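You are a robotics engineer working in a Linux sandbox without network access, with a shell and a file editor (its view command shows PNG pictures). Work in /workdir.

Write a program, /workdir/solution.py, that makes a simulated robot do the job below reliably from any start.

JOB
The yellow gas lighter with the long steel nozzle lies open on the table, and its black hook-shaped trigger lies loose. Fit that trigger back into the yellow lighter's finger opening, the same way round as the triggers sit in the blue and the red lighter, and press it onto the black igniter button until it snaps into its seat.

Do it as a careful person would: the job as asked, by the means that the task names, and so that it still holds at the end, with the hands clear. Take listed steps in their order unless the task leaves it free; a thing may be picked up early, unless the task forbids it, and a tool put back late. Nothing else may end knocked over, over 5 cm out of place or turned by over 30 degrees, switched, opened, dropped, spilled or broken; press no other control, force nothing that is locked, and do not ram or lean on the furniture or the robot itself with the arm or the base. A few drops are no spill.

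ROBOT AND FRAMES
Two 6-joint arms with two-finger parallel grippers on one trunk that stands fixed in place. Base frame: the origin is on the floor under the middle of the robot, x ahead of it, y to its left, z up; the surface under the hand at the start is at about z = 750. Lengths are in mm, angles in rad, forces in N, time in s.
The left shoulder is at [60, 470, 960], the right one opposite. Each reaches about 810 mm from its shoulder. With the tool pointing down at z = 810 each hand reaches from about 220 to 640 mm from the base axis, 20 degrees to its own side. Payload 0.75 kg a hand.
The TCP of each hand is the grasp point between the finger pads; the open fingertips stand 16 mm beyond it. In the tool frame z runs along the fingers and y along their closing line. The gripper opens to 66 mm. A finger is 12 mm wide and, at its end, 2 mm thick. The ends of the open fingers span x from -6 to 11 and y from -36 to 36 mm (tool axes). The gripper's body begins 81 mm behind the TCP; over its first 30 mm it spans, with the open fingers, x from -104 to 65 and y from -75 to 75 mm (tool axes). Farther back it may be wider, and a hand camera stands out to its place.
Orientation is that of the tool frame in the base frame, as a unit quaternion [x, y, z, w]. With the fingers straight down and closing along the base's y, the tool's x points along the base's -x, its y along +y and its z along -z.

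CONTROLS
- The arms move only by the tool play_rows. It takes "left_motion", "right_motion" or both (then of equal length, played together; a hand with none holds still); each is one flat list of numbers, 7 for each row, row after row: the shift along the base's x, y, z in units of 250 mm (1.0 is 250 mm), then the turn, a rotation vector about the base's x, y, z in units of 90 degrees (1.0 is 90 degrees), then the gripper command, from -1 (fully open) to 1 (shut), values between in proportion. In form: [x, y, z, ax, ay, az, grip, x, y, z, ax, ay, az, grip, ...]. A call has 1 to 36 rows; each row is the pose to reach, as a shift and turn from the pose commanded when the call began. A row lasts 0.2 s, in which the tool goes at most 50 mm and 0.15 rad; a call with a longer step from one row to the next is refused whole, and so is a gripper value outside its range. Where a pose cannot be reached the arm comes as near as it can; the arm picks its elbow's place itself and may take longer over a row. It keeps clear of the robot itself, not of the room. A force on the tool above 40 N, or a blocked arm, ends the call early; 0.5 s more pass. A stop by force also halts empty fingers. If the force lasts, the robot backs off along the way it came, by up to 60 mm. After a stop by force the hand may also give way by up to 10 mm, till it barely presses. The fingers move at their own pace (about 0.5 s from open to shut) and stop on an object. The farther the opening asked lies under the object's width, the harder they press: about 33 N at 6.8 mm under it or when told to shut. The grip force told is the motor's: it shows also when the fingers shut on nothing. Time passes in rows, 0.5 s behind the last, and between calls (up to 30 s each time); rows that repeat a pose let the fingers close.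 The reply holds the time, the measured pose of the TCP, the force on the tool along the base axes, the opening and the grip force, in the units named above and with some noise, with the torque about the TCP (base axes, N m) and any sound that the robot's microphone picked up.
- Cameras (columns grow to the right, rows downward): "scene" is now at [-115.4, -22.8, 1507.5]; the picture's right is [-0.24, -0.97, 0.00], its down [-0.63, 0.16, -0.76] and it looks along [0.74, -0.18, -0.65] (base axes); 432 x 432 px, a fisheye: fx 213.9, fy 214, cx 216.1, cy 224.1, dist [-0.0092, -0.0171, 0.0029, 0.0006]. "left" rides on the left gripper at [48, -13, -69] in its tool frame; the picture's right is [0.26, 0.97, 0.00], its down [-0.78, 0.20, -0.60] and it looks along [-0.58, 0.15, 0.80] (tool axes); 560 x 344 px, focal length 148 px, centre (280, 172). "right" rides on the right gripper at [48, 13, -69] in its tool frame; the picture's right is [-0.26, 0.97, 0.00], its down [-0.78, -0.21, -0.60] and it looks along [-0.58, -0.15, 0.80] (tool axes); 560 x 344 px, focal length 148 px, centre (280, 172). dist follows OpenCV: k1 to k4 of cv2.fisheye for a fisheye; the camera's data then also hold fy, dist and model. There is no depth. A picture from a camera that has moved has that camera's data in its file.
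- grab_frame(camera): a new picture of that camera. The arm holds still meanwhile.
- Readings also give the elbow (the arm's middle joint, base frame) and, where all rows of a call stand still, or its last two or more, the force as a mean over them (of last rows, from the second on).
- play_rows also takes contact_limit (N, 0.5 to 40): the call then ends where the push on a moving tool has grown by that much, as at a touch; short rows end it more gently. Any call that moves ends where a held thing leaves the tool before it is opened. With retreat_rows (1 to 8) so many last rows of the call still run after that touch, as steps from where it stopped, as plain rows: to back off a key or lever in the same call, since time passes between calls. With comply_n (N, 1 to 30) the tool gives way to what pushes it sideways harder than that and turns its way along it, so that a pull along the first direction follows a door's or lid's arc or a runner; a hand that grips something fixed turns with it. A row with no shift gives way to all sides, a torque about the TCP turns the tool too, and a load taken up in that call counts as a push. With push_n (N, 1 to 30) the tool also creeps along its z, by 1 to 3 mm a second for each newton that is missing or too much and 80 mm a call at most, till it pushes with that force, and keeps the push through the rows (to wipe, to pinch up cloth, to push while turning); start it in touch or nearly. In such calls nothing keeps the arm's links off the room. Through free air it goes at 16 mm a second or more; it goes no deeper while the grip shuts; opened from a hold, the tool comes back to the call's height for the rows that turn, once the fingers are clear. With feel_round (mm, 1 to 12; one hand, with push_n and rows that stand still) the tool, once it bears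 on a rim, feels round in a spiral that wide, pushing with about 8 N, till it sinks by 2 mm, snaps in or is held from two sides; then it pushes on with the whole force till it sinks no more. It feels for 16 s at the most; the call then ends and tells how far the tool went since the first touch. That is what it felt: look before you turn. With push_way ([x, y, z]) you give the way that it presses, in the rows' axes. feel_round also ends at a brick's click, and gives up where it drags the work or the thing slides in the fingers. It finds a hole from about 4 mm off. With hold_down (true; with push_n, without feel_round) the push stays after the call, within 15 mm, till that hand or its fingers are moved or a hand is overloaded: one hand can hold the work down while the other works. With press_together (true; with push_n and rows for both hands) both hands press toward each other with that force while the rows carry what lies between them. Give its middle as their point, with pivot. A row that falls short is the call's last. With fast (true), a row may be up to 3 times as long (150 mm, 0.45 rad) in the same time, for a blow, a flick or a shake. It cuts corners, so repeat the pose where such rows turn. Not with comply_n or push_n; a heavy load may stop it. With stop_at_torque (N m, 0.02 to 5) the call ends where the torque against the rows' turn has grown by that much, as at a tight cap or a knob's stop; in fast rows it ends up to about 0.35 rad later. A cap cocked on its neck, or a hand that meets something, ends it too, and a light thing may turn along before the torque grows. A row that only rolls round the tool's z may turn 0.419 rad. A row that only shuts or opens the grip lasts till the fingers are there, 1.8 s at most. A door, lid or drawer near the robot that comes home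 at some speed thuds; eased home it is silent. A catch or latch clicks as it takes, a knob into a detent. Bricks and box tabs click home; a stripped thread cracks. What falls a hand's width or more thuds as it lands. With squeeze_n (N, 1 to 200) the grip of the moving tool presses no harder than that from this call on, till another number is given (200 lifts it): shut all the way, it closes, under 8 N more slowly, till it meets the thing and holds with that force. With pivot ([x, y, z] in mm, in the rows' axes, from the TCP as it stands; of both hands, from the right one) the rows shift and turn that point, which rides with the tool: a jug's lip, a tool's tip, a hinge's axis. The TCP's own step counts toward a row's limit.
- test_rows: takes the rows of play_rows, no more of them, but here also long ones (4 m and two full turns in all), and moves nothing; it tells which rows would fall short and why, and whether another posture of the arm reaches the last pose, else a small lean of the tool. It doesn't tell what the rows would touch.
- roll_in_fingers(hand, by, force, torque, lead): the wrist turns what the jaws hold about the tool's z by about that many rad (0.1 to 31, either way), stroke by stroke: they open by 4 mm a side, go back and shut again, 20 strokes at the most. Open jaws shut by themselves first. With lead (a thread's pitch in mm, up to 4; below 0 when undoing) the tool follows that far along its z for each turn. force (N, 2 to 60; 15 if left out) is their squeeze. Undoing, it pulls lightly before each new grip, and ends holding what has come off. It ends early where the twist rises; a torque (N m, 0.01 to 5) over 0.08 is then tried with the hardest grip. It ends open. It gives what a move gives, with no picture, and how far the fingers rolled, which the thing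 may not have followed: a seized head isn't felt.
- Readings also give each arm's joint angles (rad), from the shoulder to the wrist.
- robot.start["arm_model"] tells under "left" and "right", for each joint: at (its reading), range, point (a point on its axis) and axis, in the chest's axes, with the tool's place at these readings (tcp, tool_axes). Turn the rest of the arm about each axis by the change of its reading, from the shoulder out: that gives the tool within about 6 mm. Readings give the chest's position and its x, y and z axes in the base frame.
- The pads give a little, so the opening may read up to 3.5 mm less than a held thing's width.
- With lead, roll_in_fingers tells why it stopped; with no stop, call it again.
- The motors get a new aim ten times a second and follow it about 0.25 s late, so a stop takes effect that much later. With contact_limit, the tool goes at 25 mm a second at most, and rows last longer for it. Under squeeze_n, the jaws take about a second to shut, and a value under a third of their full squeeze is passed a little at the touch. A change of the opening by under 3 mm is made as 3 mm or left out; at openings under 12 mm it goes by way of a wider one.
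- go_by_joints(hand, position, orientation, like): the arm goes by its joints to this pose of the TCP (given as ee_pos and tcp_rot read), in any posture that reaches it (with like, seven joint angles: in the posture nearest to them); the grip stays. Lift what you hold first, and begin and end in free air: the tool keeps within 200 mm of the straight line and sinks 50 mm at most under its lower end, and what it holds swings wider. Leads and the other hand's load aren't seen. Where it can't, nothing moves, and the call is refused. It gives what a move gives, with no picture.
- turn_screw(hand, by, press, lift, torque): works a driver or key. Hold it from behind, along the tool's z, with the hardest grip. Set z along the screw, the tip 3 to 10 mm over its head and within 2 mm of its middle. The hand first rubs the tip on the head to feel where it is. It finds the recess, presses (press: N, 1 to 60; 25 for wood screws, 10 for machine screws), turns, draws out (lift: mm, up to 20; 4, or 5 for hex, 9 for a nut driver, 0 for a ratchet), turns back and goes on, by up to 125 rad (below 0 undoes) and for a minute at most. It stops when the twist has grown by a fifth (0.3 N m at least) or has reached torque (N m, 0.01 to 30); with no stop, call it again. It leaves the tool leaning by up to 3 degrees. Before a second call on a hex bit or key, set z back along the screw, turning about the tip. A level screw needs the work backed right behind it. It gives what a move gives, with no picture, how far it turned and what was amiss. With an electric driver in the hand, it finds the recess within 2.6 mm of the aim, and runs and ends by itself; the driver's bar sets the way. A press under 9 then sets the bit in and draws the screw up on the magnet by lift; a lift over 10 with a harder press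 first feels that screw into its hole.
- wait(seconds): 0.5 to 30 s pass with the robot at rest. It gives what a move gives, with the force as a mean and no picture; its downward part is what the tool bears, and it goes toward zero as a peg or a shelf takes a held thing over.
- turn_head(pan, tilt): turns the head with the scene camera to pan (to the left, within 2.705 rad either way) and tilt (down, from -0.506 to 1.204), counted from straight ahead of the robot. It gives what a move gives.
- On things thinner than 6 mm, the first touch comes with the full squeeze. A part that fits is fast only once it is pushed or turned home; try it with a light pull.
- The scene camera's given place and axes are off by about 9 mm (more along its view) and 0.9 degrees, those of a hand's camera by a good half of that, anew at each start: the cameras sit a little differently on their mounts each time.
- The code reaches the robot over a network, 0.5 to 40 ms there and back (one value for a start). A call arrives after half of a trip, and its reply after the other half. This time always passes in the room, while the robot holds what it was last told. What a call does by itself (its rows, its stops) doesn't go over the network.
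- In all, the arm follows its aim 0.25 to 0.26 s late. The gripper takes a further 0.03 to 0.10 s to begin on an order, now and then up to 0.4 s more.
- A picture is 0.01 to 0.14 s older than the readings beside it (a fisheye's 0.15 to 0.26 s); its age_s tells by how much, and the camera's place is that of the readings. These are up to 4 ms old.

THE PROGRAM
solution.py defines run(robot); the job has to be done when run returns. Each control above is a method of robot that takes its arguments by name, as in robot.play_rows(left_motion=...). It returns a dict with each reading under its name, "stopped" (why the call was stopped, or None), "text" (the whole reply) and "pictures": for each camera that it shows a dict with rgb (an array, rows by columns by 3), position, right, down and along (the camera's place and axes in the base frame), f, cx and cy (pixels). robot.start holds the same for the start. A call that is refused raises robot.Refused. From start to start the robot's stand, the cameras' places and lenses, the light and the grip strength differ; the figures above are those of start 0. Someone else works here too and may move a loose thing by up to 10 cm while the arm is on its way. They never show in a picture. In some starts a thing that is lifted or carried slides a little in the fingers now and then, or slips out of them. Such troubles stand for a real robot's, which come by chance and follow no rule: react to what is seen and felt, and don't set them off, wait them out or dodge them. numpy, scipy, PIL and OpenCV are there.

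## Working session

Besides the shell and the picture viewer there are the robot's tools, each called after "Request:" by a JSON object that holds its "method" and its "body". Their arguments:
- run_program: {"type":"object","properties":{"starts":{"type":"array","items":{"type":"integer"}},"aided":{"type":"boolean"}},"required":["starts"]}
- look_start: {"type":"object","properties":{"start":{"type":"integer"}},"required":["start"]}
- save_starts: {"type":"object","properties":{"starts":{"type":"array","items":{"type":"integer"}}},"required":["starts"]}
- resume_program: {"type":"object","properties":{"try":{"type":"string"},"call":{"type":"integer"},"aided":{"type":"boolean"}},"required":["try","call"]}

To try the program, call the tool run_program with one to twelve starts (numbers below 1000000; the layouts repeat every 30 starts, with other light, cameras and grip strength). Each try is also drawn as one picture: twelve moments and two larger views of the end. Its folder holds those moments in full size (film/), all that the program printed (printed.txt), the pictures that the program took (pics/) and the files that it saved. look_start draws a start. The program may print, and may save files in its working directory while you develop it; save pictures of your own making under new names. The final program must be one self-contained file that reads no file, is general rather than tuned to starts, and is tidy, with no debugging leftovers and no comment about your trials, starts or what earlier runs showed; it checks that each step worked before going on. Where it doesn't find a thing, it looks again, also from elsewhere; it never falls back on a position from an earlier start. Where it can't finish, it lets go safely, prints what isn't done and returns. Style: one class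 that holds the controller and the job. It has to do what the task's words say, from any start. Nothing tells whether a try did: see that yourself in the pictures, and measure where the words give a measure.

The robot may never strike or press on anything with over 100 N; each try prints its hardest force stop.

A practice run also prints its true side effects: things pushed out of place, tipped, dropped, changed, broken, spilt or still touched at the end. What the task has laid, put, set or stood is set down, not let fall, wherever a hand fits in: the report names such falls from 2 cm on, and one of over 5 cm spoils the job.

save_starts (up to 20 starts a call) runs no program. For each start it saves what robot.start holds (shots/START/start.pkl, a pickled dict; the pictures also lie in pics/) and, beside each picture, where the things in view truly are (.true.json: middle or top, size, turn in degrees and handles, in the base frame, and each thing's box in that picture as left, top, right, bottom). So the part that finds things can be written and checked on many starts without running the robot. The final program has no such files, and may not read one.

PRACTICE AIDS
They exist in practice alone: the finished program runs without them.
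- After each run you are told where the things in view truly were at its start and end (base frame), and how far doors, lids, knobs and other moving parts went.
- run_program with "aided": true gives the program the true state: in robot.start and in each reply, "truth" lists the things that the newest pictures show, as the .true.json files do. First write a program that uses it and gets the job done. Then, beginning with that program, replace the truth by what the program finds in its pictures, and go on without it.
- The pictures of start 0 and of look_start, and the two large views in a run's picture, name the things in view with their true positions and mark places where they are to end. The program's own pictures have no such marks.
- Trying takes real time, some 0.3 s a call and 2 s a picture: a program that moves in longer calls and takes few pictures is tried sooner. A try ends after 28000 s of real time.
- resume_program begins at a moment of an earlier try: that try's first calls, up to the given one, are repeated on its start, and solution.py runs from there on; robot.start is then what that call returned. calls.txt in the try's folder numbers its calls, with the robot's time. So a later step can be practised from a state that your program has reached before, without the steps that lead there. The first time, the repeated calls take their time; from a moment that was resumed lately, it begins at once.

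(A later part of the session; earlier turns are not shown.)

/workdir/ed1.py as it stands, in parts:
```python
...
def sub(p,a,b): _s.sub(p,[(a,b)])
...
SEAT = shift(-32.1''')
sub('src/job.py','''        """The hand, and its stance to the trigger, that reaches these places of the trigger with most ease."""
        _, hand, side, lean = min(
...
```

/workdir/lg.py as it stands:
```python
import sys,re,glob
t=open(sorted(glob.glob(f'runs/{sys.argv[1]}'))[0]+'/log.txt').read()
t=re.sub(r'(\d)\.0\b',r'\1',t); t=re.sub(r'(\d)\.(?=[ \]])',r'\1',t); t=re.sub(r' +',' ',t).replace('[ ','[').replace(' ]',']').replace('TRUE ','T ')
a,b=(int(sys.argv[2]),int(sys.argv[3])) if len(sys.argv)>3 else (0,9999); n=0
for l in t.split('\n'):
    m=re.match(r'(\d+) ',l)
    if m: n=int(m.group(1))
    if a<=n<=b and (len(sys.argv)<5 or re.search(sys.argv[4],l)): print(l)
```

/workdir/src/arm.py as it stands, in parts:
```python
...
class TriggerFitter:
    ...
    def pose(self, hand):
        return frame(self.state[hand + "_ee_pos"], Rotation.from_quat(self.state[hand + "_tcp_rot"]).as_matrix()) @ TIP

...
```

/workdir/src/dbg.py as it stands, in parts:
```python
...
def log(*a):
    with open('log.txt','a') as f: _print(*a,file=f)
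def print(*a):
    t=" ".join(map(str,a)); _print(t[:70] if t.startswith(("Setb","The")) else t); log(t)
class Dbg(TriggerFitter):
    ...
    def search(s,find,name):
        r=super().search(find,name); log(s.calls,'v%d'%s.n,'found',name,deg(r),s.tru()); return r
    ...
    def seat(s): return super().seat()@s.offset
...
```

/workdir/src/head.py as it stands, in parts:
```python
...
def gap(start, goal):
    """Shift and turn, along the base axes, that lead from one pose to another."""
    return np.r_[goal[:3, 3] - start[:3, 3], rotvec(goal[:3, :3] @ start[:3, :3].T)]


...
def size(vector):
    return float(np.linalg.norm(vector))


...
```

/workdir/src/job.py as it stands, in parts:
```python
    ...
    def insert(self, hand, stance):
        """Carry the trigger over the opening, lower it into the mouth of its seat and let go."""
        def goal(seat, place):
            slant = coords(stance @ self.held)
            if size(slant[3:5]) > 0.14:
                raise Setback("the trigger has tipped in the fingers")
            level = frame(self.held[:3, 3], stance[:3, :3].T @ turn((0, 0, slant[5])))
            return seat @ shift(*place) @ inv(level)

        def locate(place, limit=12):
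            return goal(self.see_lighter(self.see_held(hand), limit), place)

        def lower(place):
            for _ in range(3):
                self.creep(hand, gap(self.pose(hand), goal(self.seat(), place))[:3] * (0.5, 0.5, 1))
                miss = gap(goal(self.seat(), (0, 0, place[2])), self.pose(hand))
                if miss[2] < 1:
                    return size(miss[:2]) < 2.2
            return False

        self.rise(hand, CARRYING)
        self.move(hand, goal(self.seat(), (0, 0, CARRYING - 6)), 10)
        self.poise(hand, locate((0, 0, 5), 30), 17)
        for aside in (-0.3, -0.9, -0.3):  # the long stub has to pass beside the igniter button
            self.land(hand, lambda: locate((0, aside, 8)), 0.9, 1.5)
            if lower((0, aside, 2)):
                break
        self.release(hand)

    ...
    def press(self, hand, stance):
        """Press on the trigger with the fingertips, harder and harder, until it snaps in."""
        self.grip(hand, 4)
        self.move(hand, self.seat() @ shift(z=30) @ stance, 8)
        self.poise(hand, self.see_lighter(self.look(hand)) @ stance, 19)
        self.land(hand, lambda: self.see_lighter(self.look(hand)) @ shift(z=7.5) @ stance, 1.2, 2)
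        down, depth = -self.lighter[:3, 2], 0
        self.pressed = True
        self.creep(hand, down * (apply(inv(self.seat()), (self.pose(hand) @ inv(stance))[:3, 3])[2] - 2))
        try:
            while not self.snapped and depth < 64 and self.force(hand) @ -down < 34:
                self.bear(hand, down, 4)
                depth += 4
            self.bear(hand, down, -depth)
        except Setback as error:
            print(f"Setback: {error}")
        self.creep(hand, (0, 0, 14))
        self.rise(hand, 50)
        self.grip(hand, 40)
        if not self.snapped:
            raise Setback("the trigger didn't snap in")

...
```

Request:
{"method": "run_program", "body": {"starts": [105,108,110,111], "aided": true}}

```text
start 105: the program ran to its end; ended at 157 s after 114 calls; force stops 0; side effects: none; picture: runs/061_start105/film.png
truly, at the start (base frame, mm): ignition wire middle [355.0, 58.0, 761.0]; yellow lighter gas lever middle [316.0, 51.0, 761.0], slid to -0.0 (shut 0.0, open 4.0); lighter trigger middle [435.0, -37.0, 754.0], turned -90.0 degrees; gas lighter middle [381.0, 55.0, 757.0], turned 0.0 degrees; gas hose middle [348.0, 55.0, 756.0]; yellow lighter flame lever middle [307.0, 38.0, 759.0], turned to 0.0 degrees (shut -14.0, open 14.0); small screwdriver middle [625.0, -57.0, 758.0], turned 51.0 degrees; lighter cover middle [598.0, 135.0, 755.0], turned 58.0 degrees; lighter cover middle [575.0, -293.0, 764.0], turned 3.0 degrees; lighter trigger middle [598.0, -289.0, 759.0], turned -90.0 degrees; gas lighter middle [631.0, -290.0, 757.0], turned 3.0 degrees; tape roll middle [622.0, 295.0, 763.0], turned -70.0 degrees; lighter cover middle [585.0, -366.0, 764.0], turned -4.0 degrees; lighter collar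 middle [690.0, -66.0, 759.0], turned -174.0 degrees; lace mat middle [650.0, 50.0, 750.0], its own corners [[526.0, 223.0, 750.0], [526.0, -123.0, 750.0], [774.0, -123.0, 750.0], [774.0, 223.0, 750.0]], 100% lying open; tweezers middle [555.0, 426.0, 754.0], turned -8.0 degrees
truly, at the end (base frame, mm): yellow lighter igniter button middle [324.0, 61.0, 759.0], slid to -0.0 (shut 0.0, open 4.0); lighter cover middle [575.0, -293.0, 764.0], turned 3.0 degrees; yellow lighter gas lever middle [313.0, 51.0, 761.0], slid to -0.0 (shut 0.0, open 4.0); lighter trigger middle [347.0, 56.0, 759.0], turned -108.0 degrees; ignition wire middle [351.0, 57.0, 757.0]; gas hose middle [345.0, 54.0, 756.0]; gas lighter middle [378.0, 55.0, 757.0], turned 0.0 degrees; lighter cover middle [585.0, -366.0, 764.0], turned -4.0 degrees; yellow lighter flame lever middle [304.0, 38.0, 759.0], turned to 0.0 degrees (shut -14.0, open 14.0); pliers middle [548.0, 513.0, 758.0], turned -22.0 degrees; gas lighter middle [631.0, -290.0, 757.0], turned 3.0 degrees; gas lighter middle [642.0, -370.0, 757.0], turned -4.0 degrees; tape roll middle [622.0, 295.0, 763.0], turned -70.0 degrees; candle snuffer middle [536.0, -566.0, 766.0], turned -78.0 degrees; lighter cover middle [598.0, 135.0, 755.0], turned 58.0 degrees; lighter collar middle [647.0, -296.0, 759.0], turned 6.0 degrees
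truly, parts that move: yellow lighter gas lever slides from 0 (shut) to 4 (open) mm: -0 at the start, -0 to -0 on the way, -0 at the end; yellow lighter flame lever turns from -14 (shut) to 14 (open) degrees: 0 at the start, 0 to 0 on the way, 0 at the end; tweezer arm turns from 0 (shut) to 4 (open) degrees: -0 at the start, -0 to -0 on the way, -0 at the end; yellow lighter igniter button slides from 0 (shut) to 4 (open) mm: -0 at the start, -0 to -0 on the way, -0 at the end
The trigger has snapped into its seat.
l+1/0 r-1/15 r-1/5 L1 L3 PUTBACK rel[ 37.7 -67.7 -19.3] [ -2. -72. -3.] yaw -3 tilt 0 l-1/0 L1 L1 L3 rel[ 0.7 -0.3  3.2] [-31. 2. 2.] yaw -8 tilt 5 seat[-0.1 -0.3  3.6 -0.8] L2 snap@101 press12/11N seat[-0.  -0.  -2.5 -0. ]

start 108: the program ran to its end; ended at 325 s after 254 calls; force stops 2, the hardest at 42 N; side effects: none; picture: runs/061_start108/film.png
truly, at the start (base frame, mm): yellow lighter flame lever middle [307.0, 88.0, 759.0], turned to 0.0 degrees (shut -14.0, open 14.0); yellow lighter gas lever middle [316.0, 101.0, 761.0], slid to -0.0 (shut 0.0, open 4.0); gas lighter middle [381.0, 105.0, 757.0], turned 0.0 degrees; lighter trigger middle [435.0, 13.0, 754.0], turned -90.0 degrees; tape roll middle [622.0, 345.0, 763.0], turned -70.0 degrees; tweezers middle [555.0, 476.0, 754.0], turned -8.0 degrees; tweezer arm middle [550.0, 481.0, 754.0], turned to -0.0 degrees (shut 0.0, open 4.0); pliers middle [548.0, 562.0, 758.0], turned -22.0 degrees; lighter cover middle [598.0, 184.0, 755.0], turned 58.0 degrees; small screwdriver middle [625.0, -7.0, 758.0], turned 51.0 degrees; tape tile middle [685.0, 425.0, 751.0], turned -82.0 degrees; lighter cover middle [575.0, -243.0, 764.0], turned 3.0 degrees; gas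 lighter middle [631.0, -240.0, 757.0], turned 3.0 degrees; lighter trigger middle [598.0, -239.0, 759.0], turned -90.0 degrees; lace mat middle [650.0, 100.0, 750.0], its own corners [[526.0, 273.0, 750.0], [526.0, -73.0, 750.0], [774.0, -74.0, 750.0], [774.0, 273.0, 750.0]], 100% lying open; lighter cover middle [585.0, -317.0, 764.0], turned -4.0 degrees
truly, at the end (base frame, mm): yellow lighter igniter button middle [324.0, 114.0, 759.0], slid to -0.0 (shut 0.0, open 4.0); yellow lighter gas lever middle [313.0, 104.0, 761.0], slid to -0.0 (shut 0.0, open 4.0); lighter trigger middle [347.0, 110.0, 759.0], turned -105.0 degrees; ignition wire middle [351.0, 110.0, 756.0]; gas lighter middle [379.0, 109.0, 757.0], turned 1.0 degrees; gas hose middle [345.0, 107.0, 755.0]; yellow lighter flame lever middle [305.0, 91.0, 759.0], turned to 0.0 degrees (shut -14.0, open 14.0); lighter cover middle [585.0, -317.0, 764.0], turned -4.0 degrees; lighter cover middle [575.0, -243.0, 764.0], turned 3.0 degrees; gas lighter middle [642.0, -320.0, 757.0], turned -4.0 degrees; gas lighter middle [631.0, -240.0, 757.0], turned 3.0 degrees; candle snuffer middle [536.0, -517.0, 766.0], turned -78.0 degrees; tape roll middle [622.0, 345.0, 763.0], turned -70.0 degrees; lighter cover middle [598.0, 184.0, 755.0], turned 58.0 degrees
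truly, parts that move: yellow lighter flame lever turns from -14 (shut) to 14 (open) degrees: 0 at the start, 0 to 0 on the way, 0 at the end; yellow lighter gas lever slides from 0 (shut) to 4 (open) mm: -0 at the start, -0 to 0.3 on the way, -0 at the end; tweezer arm turns from 0 (shut) to 4 (open) degrees: -0 at the start, -0 to -0 on the way, -0 at the end; yellow lighter igniter button slides from 0 (shut) to 4 (open) mm: -0 at the start, -0 to 0.2 on the way, -0 at the end
Setback: the left arm was stopped in row 3 (left hand): the force on t
Setback: the trigger didn't snap in
Setback: the trigger isn't held as it should be
Setback: the trigger isn't held as it should be
Setback: the left arm was stopped in row 1 (left hand): the force on t
The trigger has snapped into its seat.
l+1/0 l-1/-5 l-1/-5 L1 L2 PUTBACK rel[ 39.6 -71.3  -5.7] [ 9. -88. -3.] yaw -7 tilt 0 l-1/0 L1 L3 L3 rel[-0.9  0.8  2.1] [-30. 2. 3.] yaw -6 tilt 12 seat[ 0.3  0.8 12.6 -0.6] L1 STOP@110 l+1/0 seat[-1.6  2.4  1.6  4.8] l-1/0 seat[-1.2  1.1  0.2  4.8] REPICK L1 L4 rel[-1.1  0.6  0.5] [-29.9 3.5 0. ] yaw -0 tilt 9 l+1/0 seat[ 1.   2.2 -0.6  7.7] l-1/0 seat[ 1.2  0.8 -1.   6.7] REPICK L2 L3 rel[1.1 0.9 0.8] STOP@176 l+1/0 seat[-0.3 -0.4  0.9 -0.1] l-1/0 seat[-0.2 -0.6  4.2  0.6] REPICK L1 L2 L3 rel[ 0.1 -0.8  2.9] [-32. 1.6 2. ] yaw -5 tilt 6 seat[-0.8  0.3  5.4  2.5] L3 snap@241 press20/16N seat[-0.5  0.4  1.4  2. ]

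start 110: the program ran to its end; ended at 188 s after 138 calls; force stops 0; side effects: none; picture: runs/061_start110/film.png
truly, at the start (base frame, mm): yellow lighter igniter button middle [327.0, 11.0, 759.0], slid to -0.0 (shut 0.0, open 4.0); ignition wire middle [355.0, 8.0, 761.0]; gas hose middle [348.0, 5.0, 756.0]; gas lighter middle [381.0, 5.0, 757.0], turned 0.0 degrees; yellow lighter gas lever middle [316.0, 1.0, 761.0], slid to -0.0 (shut 0.0, open 4.0); lighter trigger middle [435.0, -87.0, 754.0], turned -90.0 degrees; lighter cover middle [598.0, 84.0, 755.0], turned 58.0 degrees; lighter cover middle [575.0, -343.0, 764.0], turned 3.0 degrees; small screwdriver middle [625.0, -107.0, 758.0], turned 51.0 degrees; tape roll middle [622.0, 245.0, 763.0], turned -70.0 degrees; gas lighter middle [631.0, -340.0, 757.0], turned 3.0 degrees; lighter trigger middle [598.0, -339.0, 759.0], turned -90.0 degrees; lace mat middle [650.0, 0.0, 750.0], its own corners [[526.0, 173.0, 750.0], [526.0, -173.0, 750.0], [774.0, -174.0, 750.0], [774.0, 173.0, 750.0]], 100% lying open; lighter cover middle [585.0, -417.0, 764.0], turned -4.0 degrees; tweezers middle [555.0, 376.0, 754.0], turned -8.0 degrees; lighter collar middle [646.0, -346.0, 759.0], turned 5.0 degrees
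truly, at the end (base frame, mm): yellow lighter igniter button middle [324.0, 12.0, 759.0], slid to -0.0 (shut 0.0, open 4.0); lighter cover middle [575.0, -343.0, 764.0], turned 3.0 degrees; lighter cover middle [585.0, -417.0, 764.0], turned -4.0 degrees; gas lighter middle [631.0, -340.0, 757.0], turned 3.0 degrees; gas lighter middle [641.0, -420.0, 757.0], turned -4.0 degrees; yellow lighter flame lever middle [304.0, -11.0, 759.0], turned to 0.0 degrees (shut -14.0, open 14.0); yellow lighter gas lever middle [313.0, 2.0, 761.0], slid to -0.0 (shut 0.0, open 4.0); lighter trigger middle [347.0, 7.0, 759.0], turned -107.0 degrees; ignition wire middle [351.0, 8.0, 757.0]; gas hose middle [344.0, 5.0, 756.0]; gas lighter middle [378.0, 6.0, 757.0], turned 1.0 degrees; tape roll middle [622.0, 245.0, 763.0], turned -70.0 degrees; lighter collar middle [646.0, -346.0, 759.0], turned 5.0 degrees; small screwdriver middle [625.0, -107.0, 758.0], turned 51.0 degrees; candle snuffer middle [536.0, -617.0, 766.0], turned -78.0 degrees; lighter cover middle [598.0, 84.0, 755.0], turned 58.0 degrees
truly, parts that move: yellow lighter igniter button slides from 0 (shut) to 4 (open) mm: -0 at the start, -0 to 0.1 on the way, -0 at the end; yellow lighter gas lever slides from 0 (shut) to 4 (open) mm: -0 at the start, -0 to -0 on the way, -0 at the end; yellow lighter flame lever turns from -14 (shut) to 14 (open) degrees: 0 at the start, 0 to 0 on the way, 0 at the end; tweezer arm turns from 0 (shut) to 4 (open) degrees: -0 at the start, -0 to -0 on the way, -0 at the end
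The trigger has snapped into its seat.
l+1/0 r-1/0 r-1/0 L2 L2 PUTBACK rel[ 39.3 -66.6 -10.1] [ 2. -64. -3.] yaw -0 tilt 0 r-1/0 L1 L1 L3 L3 rel[ 0.4 -1.1  2.3] [-32. 1.6 2. ] yaw -8 tilt 5 seat[ 0.1 -0.3  5.2 -1. ] L1 snap@124 press32/17N seat[ 0.2  0.1  0.4 -0.6]

start 111: the program ran to its end; ended at 244 s after 195 calls; force stops 0; side effects: none; picture: runs/061_start111/film.png
truly, at the start (base frame, mm): yellow lighter igniter button middle [327.0, 111.0, 759.0], slid to -0.0 (shut 0.0, open 4.0); lighter trigger middle [435.0, 13.0, 754.0], turned -90.0 degrees; ignition wire middle [355.0, 108.0, 761.0]; gas hose middle [348.0, 105.0, 756.0]; yellow lighter gas lever middle [316.0, 101.0, 761.0], slid to -0.0 (shut 0.0, open 4.0); gas lighter middle [381.0, 105.0, 757.0], turned 0.0 degrees; yellow lighter flame lever middle [307.0, 88.0, 759.0], turned to 0.0 degrees (shut -14.0, open 14.0); lighter cover middle [598.0, 185.0, 755.0], turned 58.0 degrees; small screwdriver middle [625.0, -7.0, 758.0], turned 51.0 degrees; lighter cover middle [575.0, -243.0, 764.0], turned 3.0 degrees; tape roll middle [622.0, 345.0, 763.0], turned -70.0 degrees; lighter trigger middle [598.0, -239.0, 759.0], turned -90.0 degrees; gas lighter middle [631.0, -240.0, 757.0], turned 3.0 degrees; lace mat middle [650.0, 100.0, 750.0], its own corners [[526.0, 273.0, 750.0], [526.0, -73.0, 750.0], [774.0, -73.0, 750.0], [774.0, 273.0, 750.0]], 100% lying open; lighter collar middle [690.0, -16.0, 759.0], turned -174.0 degrees; lighter cover middle [585.0, -316.0, 764.0], turned -4.0 degrees
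truly, at the end (base frame, mm): yellow lighter igniter button middle [324.0, 112.0, 759.0], slid to -0.0 (shut 0.0, open 4.0); yellow lighter gas lever middle [312.0, 102.0, 761.0], slid to -0.0 (shut 0.0, open 4.0); lighter trigger middle [347.0, 107.0, 759.0], turned -109.0 degrees; ignition wire middle [351.0, 108.0, 757.0]; gas hose middle [344.0, 105.0, 756.0]; gas lighter middle [378.0, 106.0, 757.0], turned 0.0 degrees; yellow lighter flame lever middle [303.0, 89.0, 759.0], turned to 0.0 degrees (shut -14.0, open 14.0); lighter cover middle [585.0, -316.0, 764.0], turned -4.0 degrees; lighter cover middle [575.0, -243.0, 764.0], turned 3.0 degrees; gas lighter middle [642.0, -320.0, 757.0], turned -4.0 degrees; gas lighter middle [631.0, -240.0, 757.0], turned 3.0 degrees; candle snuffer middle [536.0, -516.0, 766.0], turned -78.0 degrees; tape roll middle [622.0, 345.0, 763.0], turned -70.0 degrees; lighter cover middle [598.0, 185.0, 755.0], turned 58.0 degrees; lighter collar middle [647.0, -246.0, 759.0], turned 6.0 degrees
truly, parts that move: yellow lighter igniter button slides from 0 (shut) to 4 (open) mm: -0 at the start, -0 to 0.1 on the way, -0 at the end; yellow lighter gas lever slides from 0 (shut) to 4 (open) mm: -0 at the start, -0 to -0 on the way, -0 at the end; yellow lighter flame lever turns from -14 (shut) to 14 (open) degrees: 0 at the start, 0 to 0 on the way, 0 at the end
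Setback: the trigger has tipped in the fingers
Setback: the trigger has tipped in the fingers
Setback: the trigger couldn't be put into the opening
The trigger has snapped into its seat.
l+1/0 l-1/0 l-1/0 L1 L6 PUTBACK rel[ 40.5 -70.7 -14.3] [-10. -80. -3.] yaw -3 tilt 0 l-1/0 L2 L1 L4 L0 PUTBACK rel[ 32.2 -82.7  -5.1] [ -9. -84. -3.] yaw -4 tilt 0 l+1/0 l-1/0 L1 L6 L2 rel[ 1.  -1.3  3. ] [-31. 1. 2.] yaw -8 tilt 5 seat[-0.2 -0.3  7.8 -2.2] L3 snap@182 press20/13N seat[ 0.2  0.  -0.1 -1.4]
```

```bash
cd /workdir; python3 lg.py 061_start108 86 180 | grep -v KEPT | cut -c1-190
```

```text
89 v35 lighter [385.8 103.3 751.2 -0.9 -2.3 -1.7] moved 3.1 T rel [-30 2 3] yaw -6 tilt 12 [750, 769] L [381, 105] 0
89 v35 laid [0.3 0.8 1.4 1.3 12.6 -0.6]
92 v36 lighter [385.1 103.3 750.7 -0.8 -2 -1.8] moved 0.7 T rel [-30 2 3] yaw -6 tilt 12 [750, 769] L [381, 105] 0
94 v37 lighter [385 102.7 750.8 -0.6 -2.3 -1.7] moved 0.7 T rel [-30 2 3] yaw -6 tilt 12 [750, 769] L [381, 105] 0
96 v38 lighter [384.5 102.6 750.7 -0.4 -2.2 -1.8] moved 0.5 T rel [-30 2 3] yaw -6 tilt 12 [750, 769] L [381, 105] 0
96 land [-0.8 0.4 -1.3] [1.9 1.4 0.1]
97 creep [0.2 -0 -4.4] got [0.8 -0.1 -3.5]
98 bear 4 at [-2.1 1.8 0.7] F [10.1 -14 2.3]
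99 bear 4 at [-2.2 1.9 0.6] F [10.1 -12.9 3.2]
100 bear 4 at [-2.2 1.9 0.4] F [10.7 -15.2 6.3]
101 bear 4 at [-2.5 2.1 0.4] F [5.9 -8.8 6.8]
102 bear 4 at [-2.8 2.4 0.1] F [6.4 -9 10.6]
103 bear 4 at [-2.9 2.5 -0.2] F [2.6 -3.5 11.7]
104 bear 4 at [-4.1 3.5 -1.2] F [8.2 -13.8 13.9]
105 bear 4 at [-4.1 3.7 -1.5] F [13 -15.6 20.2]
106 bear 4 at [-4.4 4 -1.8] F [5.6 -5.4 21.9]
107 bear 4 at [-4.5 4.3 -1.9] F [5.7 -6 23.1]
108 bear 4 at [-4.2 4.6 -1.7] F [3.2 -2.5 26.7]
109 bear 4 at [-4.3 4.8 -1.9] F [7.9 -10.6 31.3]
 call 110 HEARD None STOPPED stopped in row 3 (left hand): the force on the tool passed its limit at 42 N (the readings are from after the stop); the commanded pose is now the measured one
Setback: the left arm was stopped in row 3 (left hand): the force on the tool passed its limit at 42 N (the readings are from after the stop); the commanded pose is now the measured one
111 creep [0 0 14] got [-0.8 1.3 12.3]
Setback: the trigger didn't snap in
116 v39 found yellow lighter [386.5 105.6 751.1 -0.9 -2 -1.6] T rel [-33 3 0] yaw -2 tilt 9 [750, 763] L [381, 106] 0
116 choose left side 1 lean 0 [0]
119 v40 lighter [384.9 104.9 751 -0.3 -2.2 -1.6] moved 1.7 T rel [-33 3 0] yaw -2 tilt 9 [750, 763] L [381, 106] 0
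119 v40 laid [-1.6 2.4 0.3 1.6 1.6 4.8]
119 choose left side -1 lean 0 [0, 0, 0]
123 v41 lighter [383.9 104 750.2 0.9 -2 -1.7] moved 1.7 T rel [-33 3 0] yaw -2 tilt 9 [750, 763] L [381, 106] 0
123 v41 laid [-1.2 1.1 0.3 -8.1 0.2 4.8]
125 v42 lighter [384 104.3 750.2 1.4 -2 -1.6] moved 0.3 T rel [-33 3 0] yaw -2 tilt 9 [750, 763] L [381, 106] 0
127 v43 lighter [383.6 103.5 750.4 1.5 -1.9 -1.7] moved 0.9 T rel [-33 3 0] yaw -2 tilt 9 [750, 763] L [381, 106] 0
129 v44 lighter [384.1 103.3 750.4 1.4 -2.1 -1.7] moved 0.5 T rel [-33 3 0] yaw -2 tilt 9 [750, 763] L [381, 106] 0
131 v45 lighter [383 103.1 750.1 1.1 -2 -1.7] moved 1.1 T rel [-33 3 0] yaw -2 tilt 9 [750, 763] L [381, 106] 0
131 land [0.1 -1 0.9] [1.7 0.8 0.1]
132 v46 lighter [383 103 750.2 1.1 -2 -1.7] moved 0.1 T rel [-33 3 0] yaw -2 tilt 9 [750, 763] L [381, 106] 0
134 v47 lighter [382.5 102.6 749.7 1 -1.8 -1.8] moved 0.7 T rel [-33 3 0] yaw -2 tilt 9 [750, 763] L [381, 106] 0
136 v48 lighter [381.9 103.2 749.6 1.2 -1.8 -1.8] moved 0.9 T rel [-32 4 0] yaw -2 tilt 9 [750, 763] L [380, 106] 0
138 v49 lighter [382.2 103.1 749.9 0.9 -1.9 -1.9] moved 0.4 T rel [-32 4 0] yaw -2 tilt 9 [750, 763] L [380, 106] 0
140 v50 lighter [382 103.7 749.8 1.1 -1.8 -1.8] moved 0.6 T rel [-32 3 0] yaw -2 tilt 9 [750, 763] L [380, 107] 0
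140 land [1 -1 1.4] [1.7 0.3 -0.5] [0.1 -0.3 1.4] [-0.4 -1.1 1.3] [0.1 0.3 -0.2]
Setback: the trigger isn't held as it should be
142 release at [-1.1 0.6 0.5 -0.3 -0.2 4.6]
144 creep [0 0 14] got [-0.3 0.4 14.4]
145 v52 released T rel [-29.9 3.5 0] yaw -0 tilt 9 [750, 763] L [379, 107] 1
148 v53 found yellow lighter [384.1 106.8 751.2 1.2 -2.3 -0.3] T rel [-29.9 3.5 0] yaw -0 tilt 9 [750, 763] L [379, 107] 1
148 choose left side 1 lean 0 [0]
152 v54 lighter [383.4 106.3 751.3 -0.6 -2.2 -0.4] moved 0.7 T rel [-29.9 3.5 0] yaw -0 tilt 9 [750, 763] L [379, 107] 1
152 v54 laid [1 2.2 0.6 -2.4 -0.6 7.7]
152 choose left side -1 lean 0 [0, 0, 0]
156 v55 lighter [382.2 106.1 750.4 0.5 -2.1 -0.6] moved 1.4 T rel [-29.9 3.5 0] yaw -0 tilt 9 [750, 763] L [379, 107] 1
156 v55 laid [1.2 0.8 0.5 -7.3 -1 6.7]
158 v56 lighter [381.8 105.8 750.1 0.7 -2 -0.6] moved 0.5 T rel [-29.9 3.5 0] yaw -0 tilt 9 [750, 763] L [379, 107] 1
160 v57 lighter [381.7 105.3 750.5 1.2 -2 -0.5] moved 0.8 T rel [-29.9 3.5 0] yaw -0 tilt 9 [750, 763] L [379, 107] 1
162 v58 lighter [381.7 105.5 750.1 1.2 -2 -0.5] moved 0.5 T rel [-29.9 3.5 0] yaw -0 tilt 9 [750, 763] L [379, 107] 1
164 v59 lighter [381.1 105.1 750 1.3 -2 -0.6] moved 0.7 T rel [-29.9 3.5 0] yaw -0 tilt 9 [750, 763] L [379, 107] 1
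166 v60 lighter [381.1 104.9 750 1.1 -2 -0.7] moved 0.1 T rel [-29.9 3.5 0] yaw -0 tilt 9 [750, 763] L [379, 107] 1
166 land [0.7 -1.6 1.2] [-0.1 -0.2 0.5] [1.5 0.9 0]
167 v61 lighter [381 104.9 750 1.1 -2 -0.7] moved 0 T rel [-29.9 3.5 0] yaw -0 tilt 9 [750, 763] L [379, 107] 1
169 v62 lighter [380.3 104.7 749.1 1 -1.7 -0.6] moved 1 T rel [-29.9 3.5 0] yaw -0 tilt 9 [750, 763] L [379, 107] 1
171 v63 lighter [380.1 104.5 749.5 1.1 -1.8 -0.7] moved 0.4 T rel [-29.9 3.5 0] yaw -0 tilt 9 [750, 763] L [379, 107] 1
173 v64 lighter [380.2 104.6 749.8 1.4 -1.8 -0.6] moved 0.4 T rel [-29.9 3.5 0] yaw -0 tilt 9 [750, 763] L [379, 107] 1
173 land [1.4 0 0.9] [1.6 -0.9 1.3] [-0 -0.7 0.8] [-0.3 -0.2 -0.1]
Setback: the trigger isn't held as it should be
175 release at [1.1 0.9 0.8 -0.2 -0.2 6.6]
 call 176 HEARD None STOPPED stopped in row 1 (left hand): the force on the tool passed its limit at 40 N (the readings are from after the stop); the commanded pose is now the measured one
Setback: the left arm was stopped in row 1 (left hand): the force on the tool passed its limit at 40 N (the readings are from after the stop); the commanded pose is now the measured one
179 v66 found yellow lighter [384 103.9 751.4 0.9 -2.3 -1] T rel [-31 1.5 2] yaw -7 tilt 6 [753, 765] L [379, 105] 1
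179 choose left side 1 lean 0 [0]
```

```bash
cd /workdir; python3 lg.py 061_start111 78 112 'held|land|creep|Setb' | cut -c1-170; python3 lg.py 061_start111 84 100 'lighter' | cut -c1-170
```

```text
78 v32 held [0.4 1 -1.1 1.2 0.1 0.6] w 11.3 seat [-2 0.4 19.1 2.8 1.5 -0.7]
80 v33 held [0.4 1 -1.3 0.8 0.4 0.3] w 11.3 seat [0.6 -0.7 9.1 -0.5 -0.3 0.1]
82 v34 held [0.4 1 -1.5 0.1 0.4 0.4] w 11.3 seat [-0.9 0.7 7.3 0.3 0.3 -0]
84 v35 held [0.3 1.1 -1.7 0.4 0.5 0.2] w 11.3 seat [-0 -2.3 9.5 -0.2 0.1 0.2]
86 v36 held [0.3 1.1 -1.7 -0.3 0.7 0.2] w 11.3 seat [0.5 -0.9 9.5 0.8 -0.3 -0.1]
86 land [-0.3 -1.2 1] [-0.8 1.4 -0.6] [-0.2 -2.3 1.9] [0.3 -0.3 1.6] [0.6 0.4 -0]
87 creep [-0.2 0.1 -7.6] got [-0 0.9 -6.6]
88 creep [-0.2 -0.4 -1] got [0.2 -0.4 0]
89 creep [-0.3 -0.2 -1] got [-0 0 0.1]
90 v37 held [0.4 1.7 -2.4 7.3 -0.8 2.4] w 11.7 seat [0.3 -0.1 4.5 -8.4 -0.9 -2.3]
92 v38 held [0.5 1.9 -2.5 8.3 -1.8 1.9] w 11.7 seat [0.8 -3.4 9.9 -9.2 0.7 0.6]
92 land [-1.7 -1.4 -2.3]
Setback: the trigger has tipped in the fingers
Setback: the trigger has tipped in the fingers
Setback: the trigger couldn't be put into the opening
98 creep [0 0 14] got [0.5 -0.8 14.1]
84 v35 lighter [382.4 106.4 750.6 -1.6 1.1 -1.2] moved 0.5 T rel [-31 -1 10] yaw -6 tilt 1 [763, 772] L [381, 105] 0
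86 v36 lighter [382.5 106.1 750.7 -1.6 1 -1.2] moved 0.3 T rel [-31 1 10] yaw -7 tilt 1 [763, 771] L [381, 105] 0
90 v37 lighter [383.1 106.3 751 -1.3 0.7 -1.1] moved 0.6 T rel [-31 2 5] yaw -8 tilt 9 [756, 769] L [381, 104] 0
92 v38 lighter [382.4 106.4 750.9 -1.3 1 -1] moved 0.7 T rel [-30 -2 11] yaw -5 tilt 8 [761, 774] L [381, 105] 0
```

```bash
cd /workdir; cat > st.py <<'E'
import glob,re,numpy as np,sys
rows=[]
for d in sorted(glob.glob('runs/0*')):
    n=int(d[5:8])
    if n<int(sys.argv[1]): continue
    try: L=open(d+'/log.txt').read().split('\n')
    except: continue
    arr=lambda s:np.array(s.split(),float)
    ch=held=None
    for i,l in enumerate(L):
        m=re.search(r'choose (\w+) side (-?\d) lean (-?\d+)',l)
        if m and m.group(2)=='-1': ch=m.group(1)[0]+m.group(3)
        m=re.search(r'held \[(.*?)\]',l)
        if m: held=arr(m.group(1))
        m=re.search(r'release at \[(.*?)\]',l)
        if m:
            e=arr(m.group(1))
            if abs(e[0])>3 or e[2]>6 or 'Setback' in L[i-2]+L[i-3]: continue
            t=[x for x in L[i:i+5] if 'released' in x]
            la=[x for x in L[i:i+14] if ' laid [' in x]
            mm=re.search(r'tilt (\d+)',t[0]) if t else None
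            rows.append((e[1],'%s %-4s e %s held yz,rx %s tilt %s laid %s'%(d[5:].replace('start',''),ch,e,held[[1,2,3]],mm and mm.group(1),la and arr(re.search(r'\[(.*?)\]',la[0]).group(1))[[0,1,4,5]])))
for _,r in sorted(rows): print(re.sub(r' +',' ',r))
E
python3 st.py 53
```

```text
059_104 l-5 e [ 1.7 -2.6 3. 5.2 0.2 -1.2] held yz,rx [-1.1 0.7 -6.1] tilt 12 laid [ 1.5 -2.7 1.1 1.4]
060_101 l-20 e [ 0. -1.8 2.2 4.5 -1.4 0.9] held yz,rx [ 2.2 -0.7 -5.1] tilt 5 laid [-0.1 -0.3 5.9 -1.7]
058_24 l-15 e [-0.1 -1.5 2.2 3.6 2.2 -0.1] held yz,rx [-0. -0.4 -3.9] tilt 6 laid [-0.1 -0.3 7.4 -1. ]
061_111 l0 e [ 1. -1.3 3. -1.2 -1. -0.3] held yz,rx [ 0.8 -2. 0.7] tilt 5 laid [-0.2 -0.3 7.8 -2.2]
059_105 r15 e [-1.2 -1.2 0.8 -1.7 0.2 -0.1] held yz,rx [ 1.3 -0.8 2.7] tilt 6 laid [-0.4 -0.6 4. -1.3]
057_22 r15 e [ 0.7 -1.1 -2.2 -1. 1.2 -0.2] held yz,rx [0.4 0. 1.5] tilt 15 laid [-3.4 2.2 9.1 1.5]
061_110 r0 e [ 0.4 -1.1 2.3 -5.1 1. 0.3] held yz,rx [ 1.2 -1.7 5.3] tilt 5 laid [ 0.1 -0.3 5.2 -1. ]
056_13 r5 e [ 0.1 -1. 1.7 -2.9 1.6 -0.2] held yz,rx [ 1.6 -2.3 3.4] tilt 5 laid [ 0. 0.1 6.9 -2. ]
058_22 r15 e [-0.7 -1. 2.2 -3.1 2.9 0.3] held yz,rx [ 1.9 -0.9 4.6] tilt 6 laid [-0. -0.7 4.6 -1.1]
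058_24 l-5 e [ 0.1 -1. 1.9 3.2 2.4 0.4] held yz,rx [ 0.1 -0.6 -4.4] tilt 9 laid [4.1 2.8 7.2 6. ]
056_20 r5 e [-0.4 -0.9 2.1 -3. 1.6 -0.1] held yz,rx [ 1.1 -1.9 2.9] tilt 6 laid [ 0.1 -0.1 6. -1.7]
059_104 l-20 e [-0.4 -0.8 2.7 1.7 -2.1 0.5] held yz,rx [ 0.1 -0.3 -1.3] tilt 6 laid [-0.3 0. 7.5 -0.6]
061_108 l0 e [ 0.1 -0.8 2.9 -6. 1.4 -0.4] held yz,rx [1.4 0.1 5.7] tilt 6 laid [-0.8 0.3 5.4 2.5]
057_12 l0 e [ 0.4 -0.6 2.8 -0.2 1. 0.2] held yz,rx [ 0.5 -0.8 1.1] tilt 11 laid [-0.2 -0.8 9.4 15.9]
057_12 l0 e [-0.1 -0.6 2.3 -5.4 -3.2 0.1] held yz,rx [ 1.8 -0.9 6. ] tilt 4 laid [ 0. -0.2 5.9 -0.9]
058_22 l-20 e [-0. -0.6 2.5 -0.3 -0.6 0.1] held yz,rx [ 0.5 -0.3 0.4] tilt 12 laid [-3.1 2.2 10.4 -0.7]
060_103 r5 e [-0. -0.6 2. 0.2 -1. -0.2] held yz,rx [ 0.3 -2.1 0.7] tilt 6 laid [-0.9 0.2 7. 2.5]
060_104 l-5 e [ 0.4 -0.5 2.4 5.9 -0.1 -0.3] held yz,rx [-0. -1.4 -6.7] tilt 4 laid [ 0. -0.3 4.8 -1.7]
056_10 l-5 e [-0.7 -0.4 1.9 11.4 -0.2 -0.1] held yz,rx [ 3.6 1.2 -11.3] tilt 3 laid [-0.1 0.3 12.5 0.5]
056_19 r15 e [ 0.2 -0.4 2.3 -1.9 0.5 -0.3] held yz,rx [ 0.8 -2. 2.3] tilt 6 laid [-0.4 0.1 8.9 -0.7]
059_106 l0 e [ 0.1 -0.4 1.7 4.8 0.1 0.2] held yz,rx [ 1.6 -0.1 -5.4] tilt 5 laid [-0.1 -0.2 7.9 -2.4]
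060_102 l0 e [ 1.3 -0.4 2.8 -0.3 0.5 0.7] held yz,rx [ 1.6 -2.6 -0.2] tilt 2 laid [ 0.6 -0.3 6.3 -2.6]
056_18 l-5 e [-0.5 -0.3 2.4 3.2 2.5 0.1] held yz,rx [ 0.2 -0.5 -3.4] tilt 6 laid [-0.2 -0.1 4.4 -1. ]
057_22 l0 e [ 0.7 -0.3 2.9 -9.5 5.4 0.4] held yz,rx [ 1.5 -0.5 8.9] tilt 25 laid [ 0.1 3.5 -3.6 20.4]
061_105 l0 e [ 0.7 -0.3 3.2 -1.8 -3. -0.1] held yz,rx [ 1.1 -2. 1. ] tilt 5 laid [-0.1 -0.3 3.6 -0.8]
057_23 l0 e [ 0.4 -0.1 5.9 -14.9 5. -14. ] held yz,rx [ 2.1 -0.7 17. ] tilt 11 laid [ 0.3 0.7 6.2 -15.6]
058_23 r5 e [-0.1 -0.1 2.2 -0.9 -0.2 0.1] held yz,rx [ 2.1 -2.1 1.1] tilt 11 laid [ 3.8 3.6 8.7 -10.4]
056_21 l0 e [ 0.8 0.1 2. -5.3 0.6 -0.2] held yz,rx [ 1.4 -0.8 4.6] tilt 4 laid [ 0. 0.3 6. -1.6]
059_100 l-5 e [-0.1 0.1 1.6 -4.7 -1.5 1. ] held yz,rx [ 0.6 -2. 3.5] tilt 5 laid [ 0.1 -0.1 3.3 -1.4]
059_103 r5 e [-0.6 0.1 2.6 -2. -1.8 -0.2] held yz,rx [ 1.8 -1.5 2.5] tilt 3 laid [ 0.7 -0.5 1.7 -1.8]
057_24 l-5 e [0.5 0.5 1.3 3.8 3.8 0.2] held yz,rx [-0.3 0.8 -5. ] tilt 9 laid [4.2 3.6 4.3 5.1]
059_107 r0 e [ 0.7 0.5 3.9 -2.2 -1.5 -0. ] held yz,rx [ 0.6 -3.3 3.4] tilt 4 laid [ 0.5 -0.4 6.8 -2.7]
059_101 r20 e [-0.5 0.7 2.1 4. -2.6 -0.4] held yz,rx [ 1.6 -1.1 -2.7] tilt 5 laid [-0.2 -0.6 6.1 -2.9]
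059_102 l0 e [-0.2 0.7 2.8 -4. 2.5 -0.5] held yz,rx [ 1.3 -1.5 4.1] tilt 12 laid [ 1. 1.1 10. -0.5]
060_103 r5 e [ 0.4 0.7 2.6 1.2 -1.5 -0.3] held yz,rx [ 2.7 -1.7 0.8] tilt 15 laid [ 0.6 3.3 -4.6 17.6]
061_108 l0 e [-0.9 0.8 2.1 -3.5 1.9 -0.2] held yz,rx [ 1.2 -0.9 3.9] tilt 12 laid [ 0.3 0.8 12.6 -0.6]
058_23 r0 e [ 1.1 1. 2. -0.8 -1.1 -0. ] held yz,rx [ 2.4 -0.3 1.9] tilt 12 laid [ 1.4 0.9 14.9 -2. ]
057_23 r5 e [-0. 1.1 2.2 -1.6 -1. 0.1] held yz,rx [ 1. -1.9 2.6] tilt 12 laid [ 3.8 3.9 12.2 -9.5]
```

```bash
cd /workdir; cat > st2.py <<'E'
import glob,re,numpy as np,sys
np.set_printoptions(precision=1,suppress=True)
arr=lambda s:np.array(s.split(),float)
for d in sorted(glob.glob('runs/0*')):
    if int(d[5:8])<int(sys.argv[1]): continue
    try: L=open(d+'/log.txt').read().split('\n')
    except: continue
    for i,l in enumerate(L):
        if ' bear 4 ' in l and 'creep' in L[i-1]:
            land=arr(re.findall(r'\[(.*?)\]',L[i-2])[-2])+(0,0,7.5); got=arr(re.findall(r'\[(.*?)\]',L[i-1])[1])
            B=[]; j=i
            while ' bear 4 ' in L[j]: B.append(arr(re.search(r'\[(.*?)\]',L[j]).group(1))); j+=1
            pitch=[x for x in L[:i] if ' laid [' in x][-1]; pitch=arr(re.search(r'\[(.*?)\]',pitch).group(1))[4]
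            print(re.sub(r' +',' ','%s p%.0f land %s creep %s b1 %s b3 %s last %s n%d %s'%(d[5:].replace('start',''),pitch,land,land+got,B[0],B[min(2,len(B)-1)],B[-1],len(B),'snap' if 'snap' in L[j] else 'STOP' if 'STOP' in L[j] else '')))
E
python3 st2.py 57
```

```text
057_12 p6 land [-0.2 -0.4 8. ] creep [-0.1 -0.1 1.2] b1 [-0.2 -0. 1. ] b3 [-0.4 0.1 0.9] last [-0.9 0.3 0.5] n5 snap
058_22 p5 land [0.1 0. 7.3] creep [-0.1 -1.3 2.9] b1 [-0.4 -0.7 1.2] b3 [-0.8 -0.5 1.2] last [-1.9 0.1 0.7] n10 snap
058_23 p15 land [1. 0.6 9.2] creep [ 0.3 -0.3 0.4] b1 [ 0.5 -0. 0.5] b3 [ 0.3 -0.8 0.6] last [ 0.3 -1.5 0.2] n8 snap
058_24 p7 land [ 0.4 -0.2 7.4] creep [ 0.2 -0.7 2.8] b1 [-0.7 0.4 1. ] b3 [-1.5 0.9 0.4] last [-1.8 1.5 -0.2] n8 snap
059_100 p3 land [ 0.1 -0.6 7.5] creep [ 0.1 -0.1 1.1] b1 [-0.5 0.4 0.9] b3 [-1.1 0.6 0.9] last [-2.7 2.1 -0.1] n7 snap
059_101 p6 land [-0.2 0.2 8.4] creep [-0.6 0.1 2.3] b1 [-0.7 0.7 1.6] b3 [-1.1 0.7 0.8] last [-1.4 0.9 0.4] n5 snap
059_102 p10 land [ 0.5 -0.9 9.3] creep [ 1.5 -0.4 1.6] b1 [0.6 1.1 0.1] b3 [ 0.2 1.2 -0. ] last [-1.2 3.4 -2.1] n10 snap
059_103 p2 land [ 0.5 -1.1 9.2] creep [0. 0.1 1.5] b1 [0.4 0. 1.3] b3 [-0.1 0.2 1.1] last [-0.7 0.9 1.1] n6 snap
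059_104 p8 land [ 0.3 -0.6 8.2] creep [ 0.2 -1.6 2.5] b1 [-0.7 -0.6 0.9] b3 [-1.1 -0.4 0.7] last [-1.9 0.5 0.3] n6 snap
059_105 p4 land [-1. 0.5 6.6] creep [0.8 0. 3.3] b1 [-0.2 1. 1.5] b3 [-0.5 1.2 1.2] last [-0.5 1.2 1.2] n3 snap
059_106 p8 land [-0.9 0.5 6.2] creep [-1.3 0.8 1.4] b1 [-1.4 1.8 0.9] b3 [-1.6 1.9 0.7] last [-1.7 2.1 0.1] n6 snap
059_107 p7 land [-0.1 -1.3 5.6] creep [-0.8 -1. 2.3] b1 [-0.6 -2. 0.9] b3 [-0.9 -2.4 0. ] last [-1.6 -3.3 -0.1] n9 snap
060_101 p6 land [-0.2 0.2 8. ] creep [-0.8 0. 1.8] b1 [-0.9 0. 0.7] b3 [-1.1 0.2 0.6] last [-1.4 0.4 0.5] n5 snap
060_102 p6 land [0.6 0.6 8.1] creep [-0.3 1.2 0.6] b1 [-0.8 1.6 0.1] b3 [-1.1 1.8 -0.1] last [-1.3 2.1 -0.5] n6 snap
060_103 p7 land [-0.6 0.7 6.3] creep [-0.9 1. 2.8] b1 [-0.5 1. 1.4] b3 [-1. 1.3 1.5] last [-1.3 1.6 0.8] n7 snap
060_104 p5 land [-0.5 -1. 6.6] creep [-1.2 -1.5 2.5] b1 [-1.8 0.2 1. ] b3 [-2. 0.3 0.6] last [-2.6 1. -0.1] n6 snap
061_105 p4 land [ 0.4 -0.6 7.9] creep [ 0.1 -0.5 1.4] b1 [-0. -0.3 1.1] b3 [-0. -0.2 1.1] last [-0. -0.2 1.1] n2 snap
061_108 p13 land [-0.8 0.4 6.2] creep [0. 0.3 2.7] b1 [-2.1 1.8 0.7] b3 [-2.2 1.9 0.4] last [-4.3 4.8 -1.9] n12 STOP
061_108 p5 land [-1.3 -0.3 7.8] creep [-0.6 0.4 0.8] b1 [-1. 0.3 0.8] b3 [-1.3 0.5 0.6] last [-1.5 0.7 0.5] n4 snap
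061_110 p5 land [0.1 0. 6.1] creep [-1.1 1.3 0.7] b1 [-1. 1.2 0.5] b3 [-1.3 1.4 0.4] last [-1.5 1.7 -0.2] n7 snap
061_111 p8 land [-0.4 0.3 6.8] creep [-1.1 -0.5 1.7] b1 [-1.2 -0.5 1.2] b3 [-1.4 -0.5 1. ] last [-1.6 -0.5 0.9] n4 snap
```

```bash
cd /workdir; cat > ed2.py <<'E'
from sub import sub
sub('src/job.py',[('''                miss = gap(goal(self.seat(), (0, 0, place[2])), self.pose(hand))
                if miss[2] < 1:
                    return size(miss[:2]) < 2.2
''','''                miss = gap(goal(self.seat(), place), self.pose(hand))
                if miss[2] < 1:
                    return size(miss[:2]) < 1.5
'''),
('for aside in (-0.3, -0.9, -0.3):','for aside in (-0.7, -1, -0.7):'),
('[:3, 3])[2] - 2))','[:3, 3])[2] - 0.8))')])
E
python3 ed2.py && ./mk.sh head.py arm.py job.py dbg.py r1.py; cp -r src src_062
```

```text
(no output)
```

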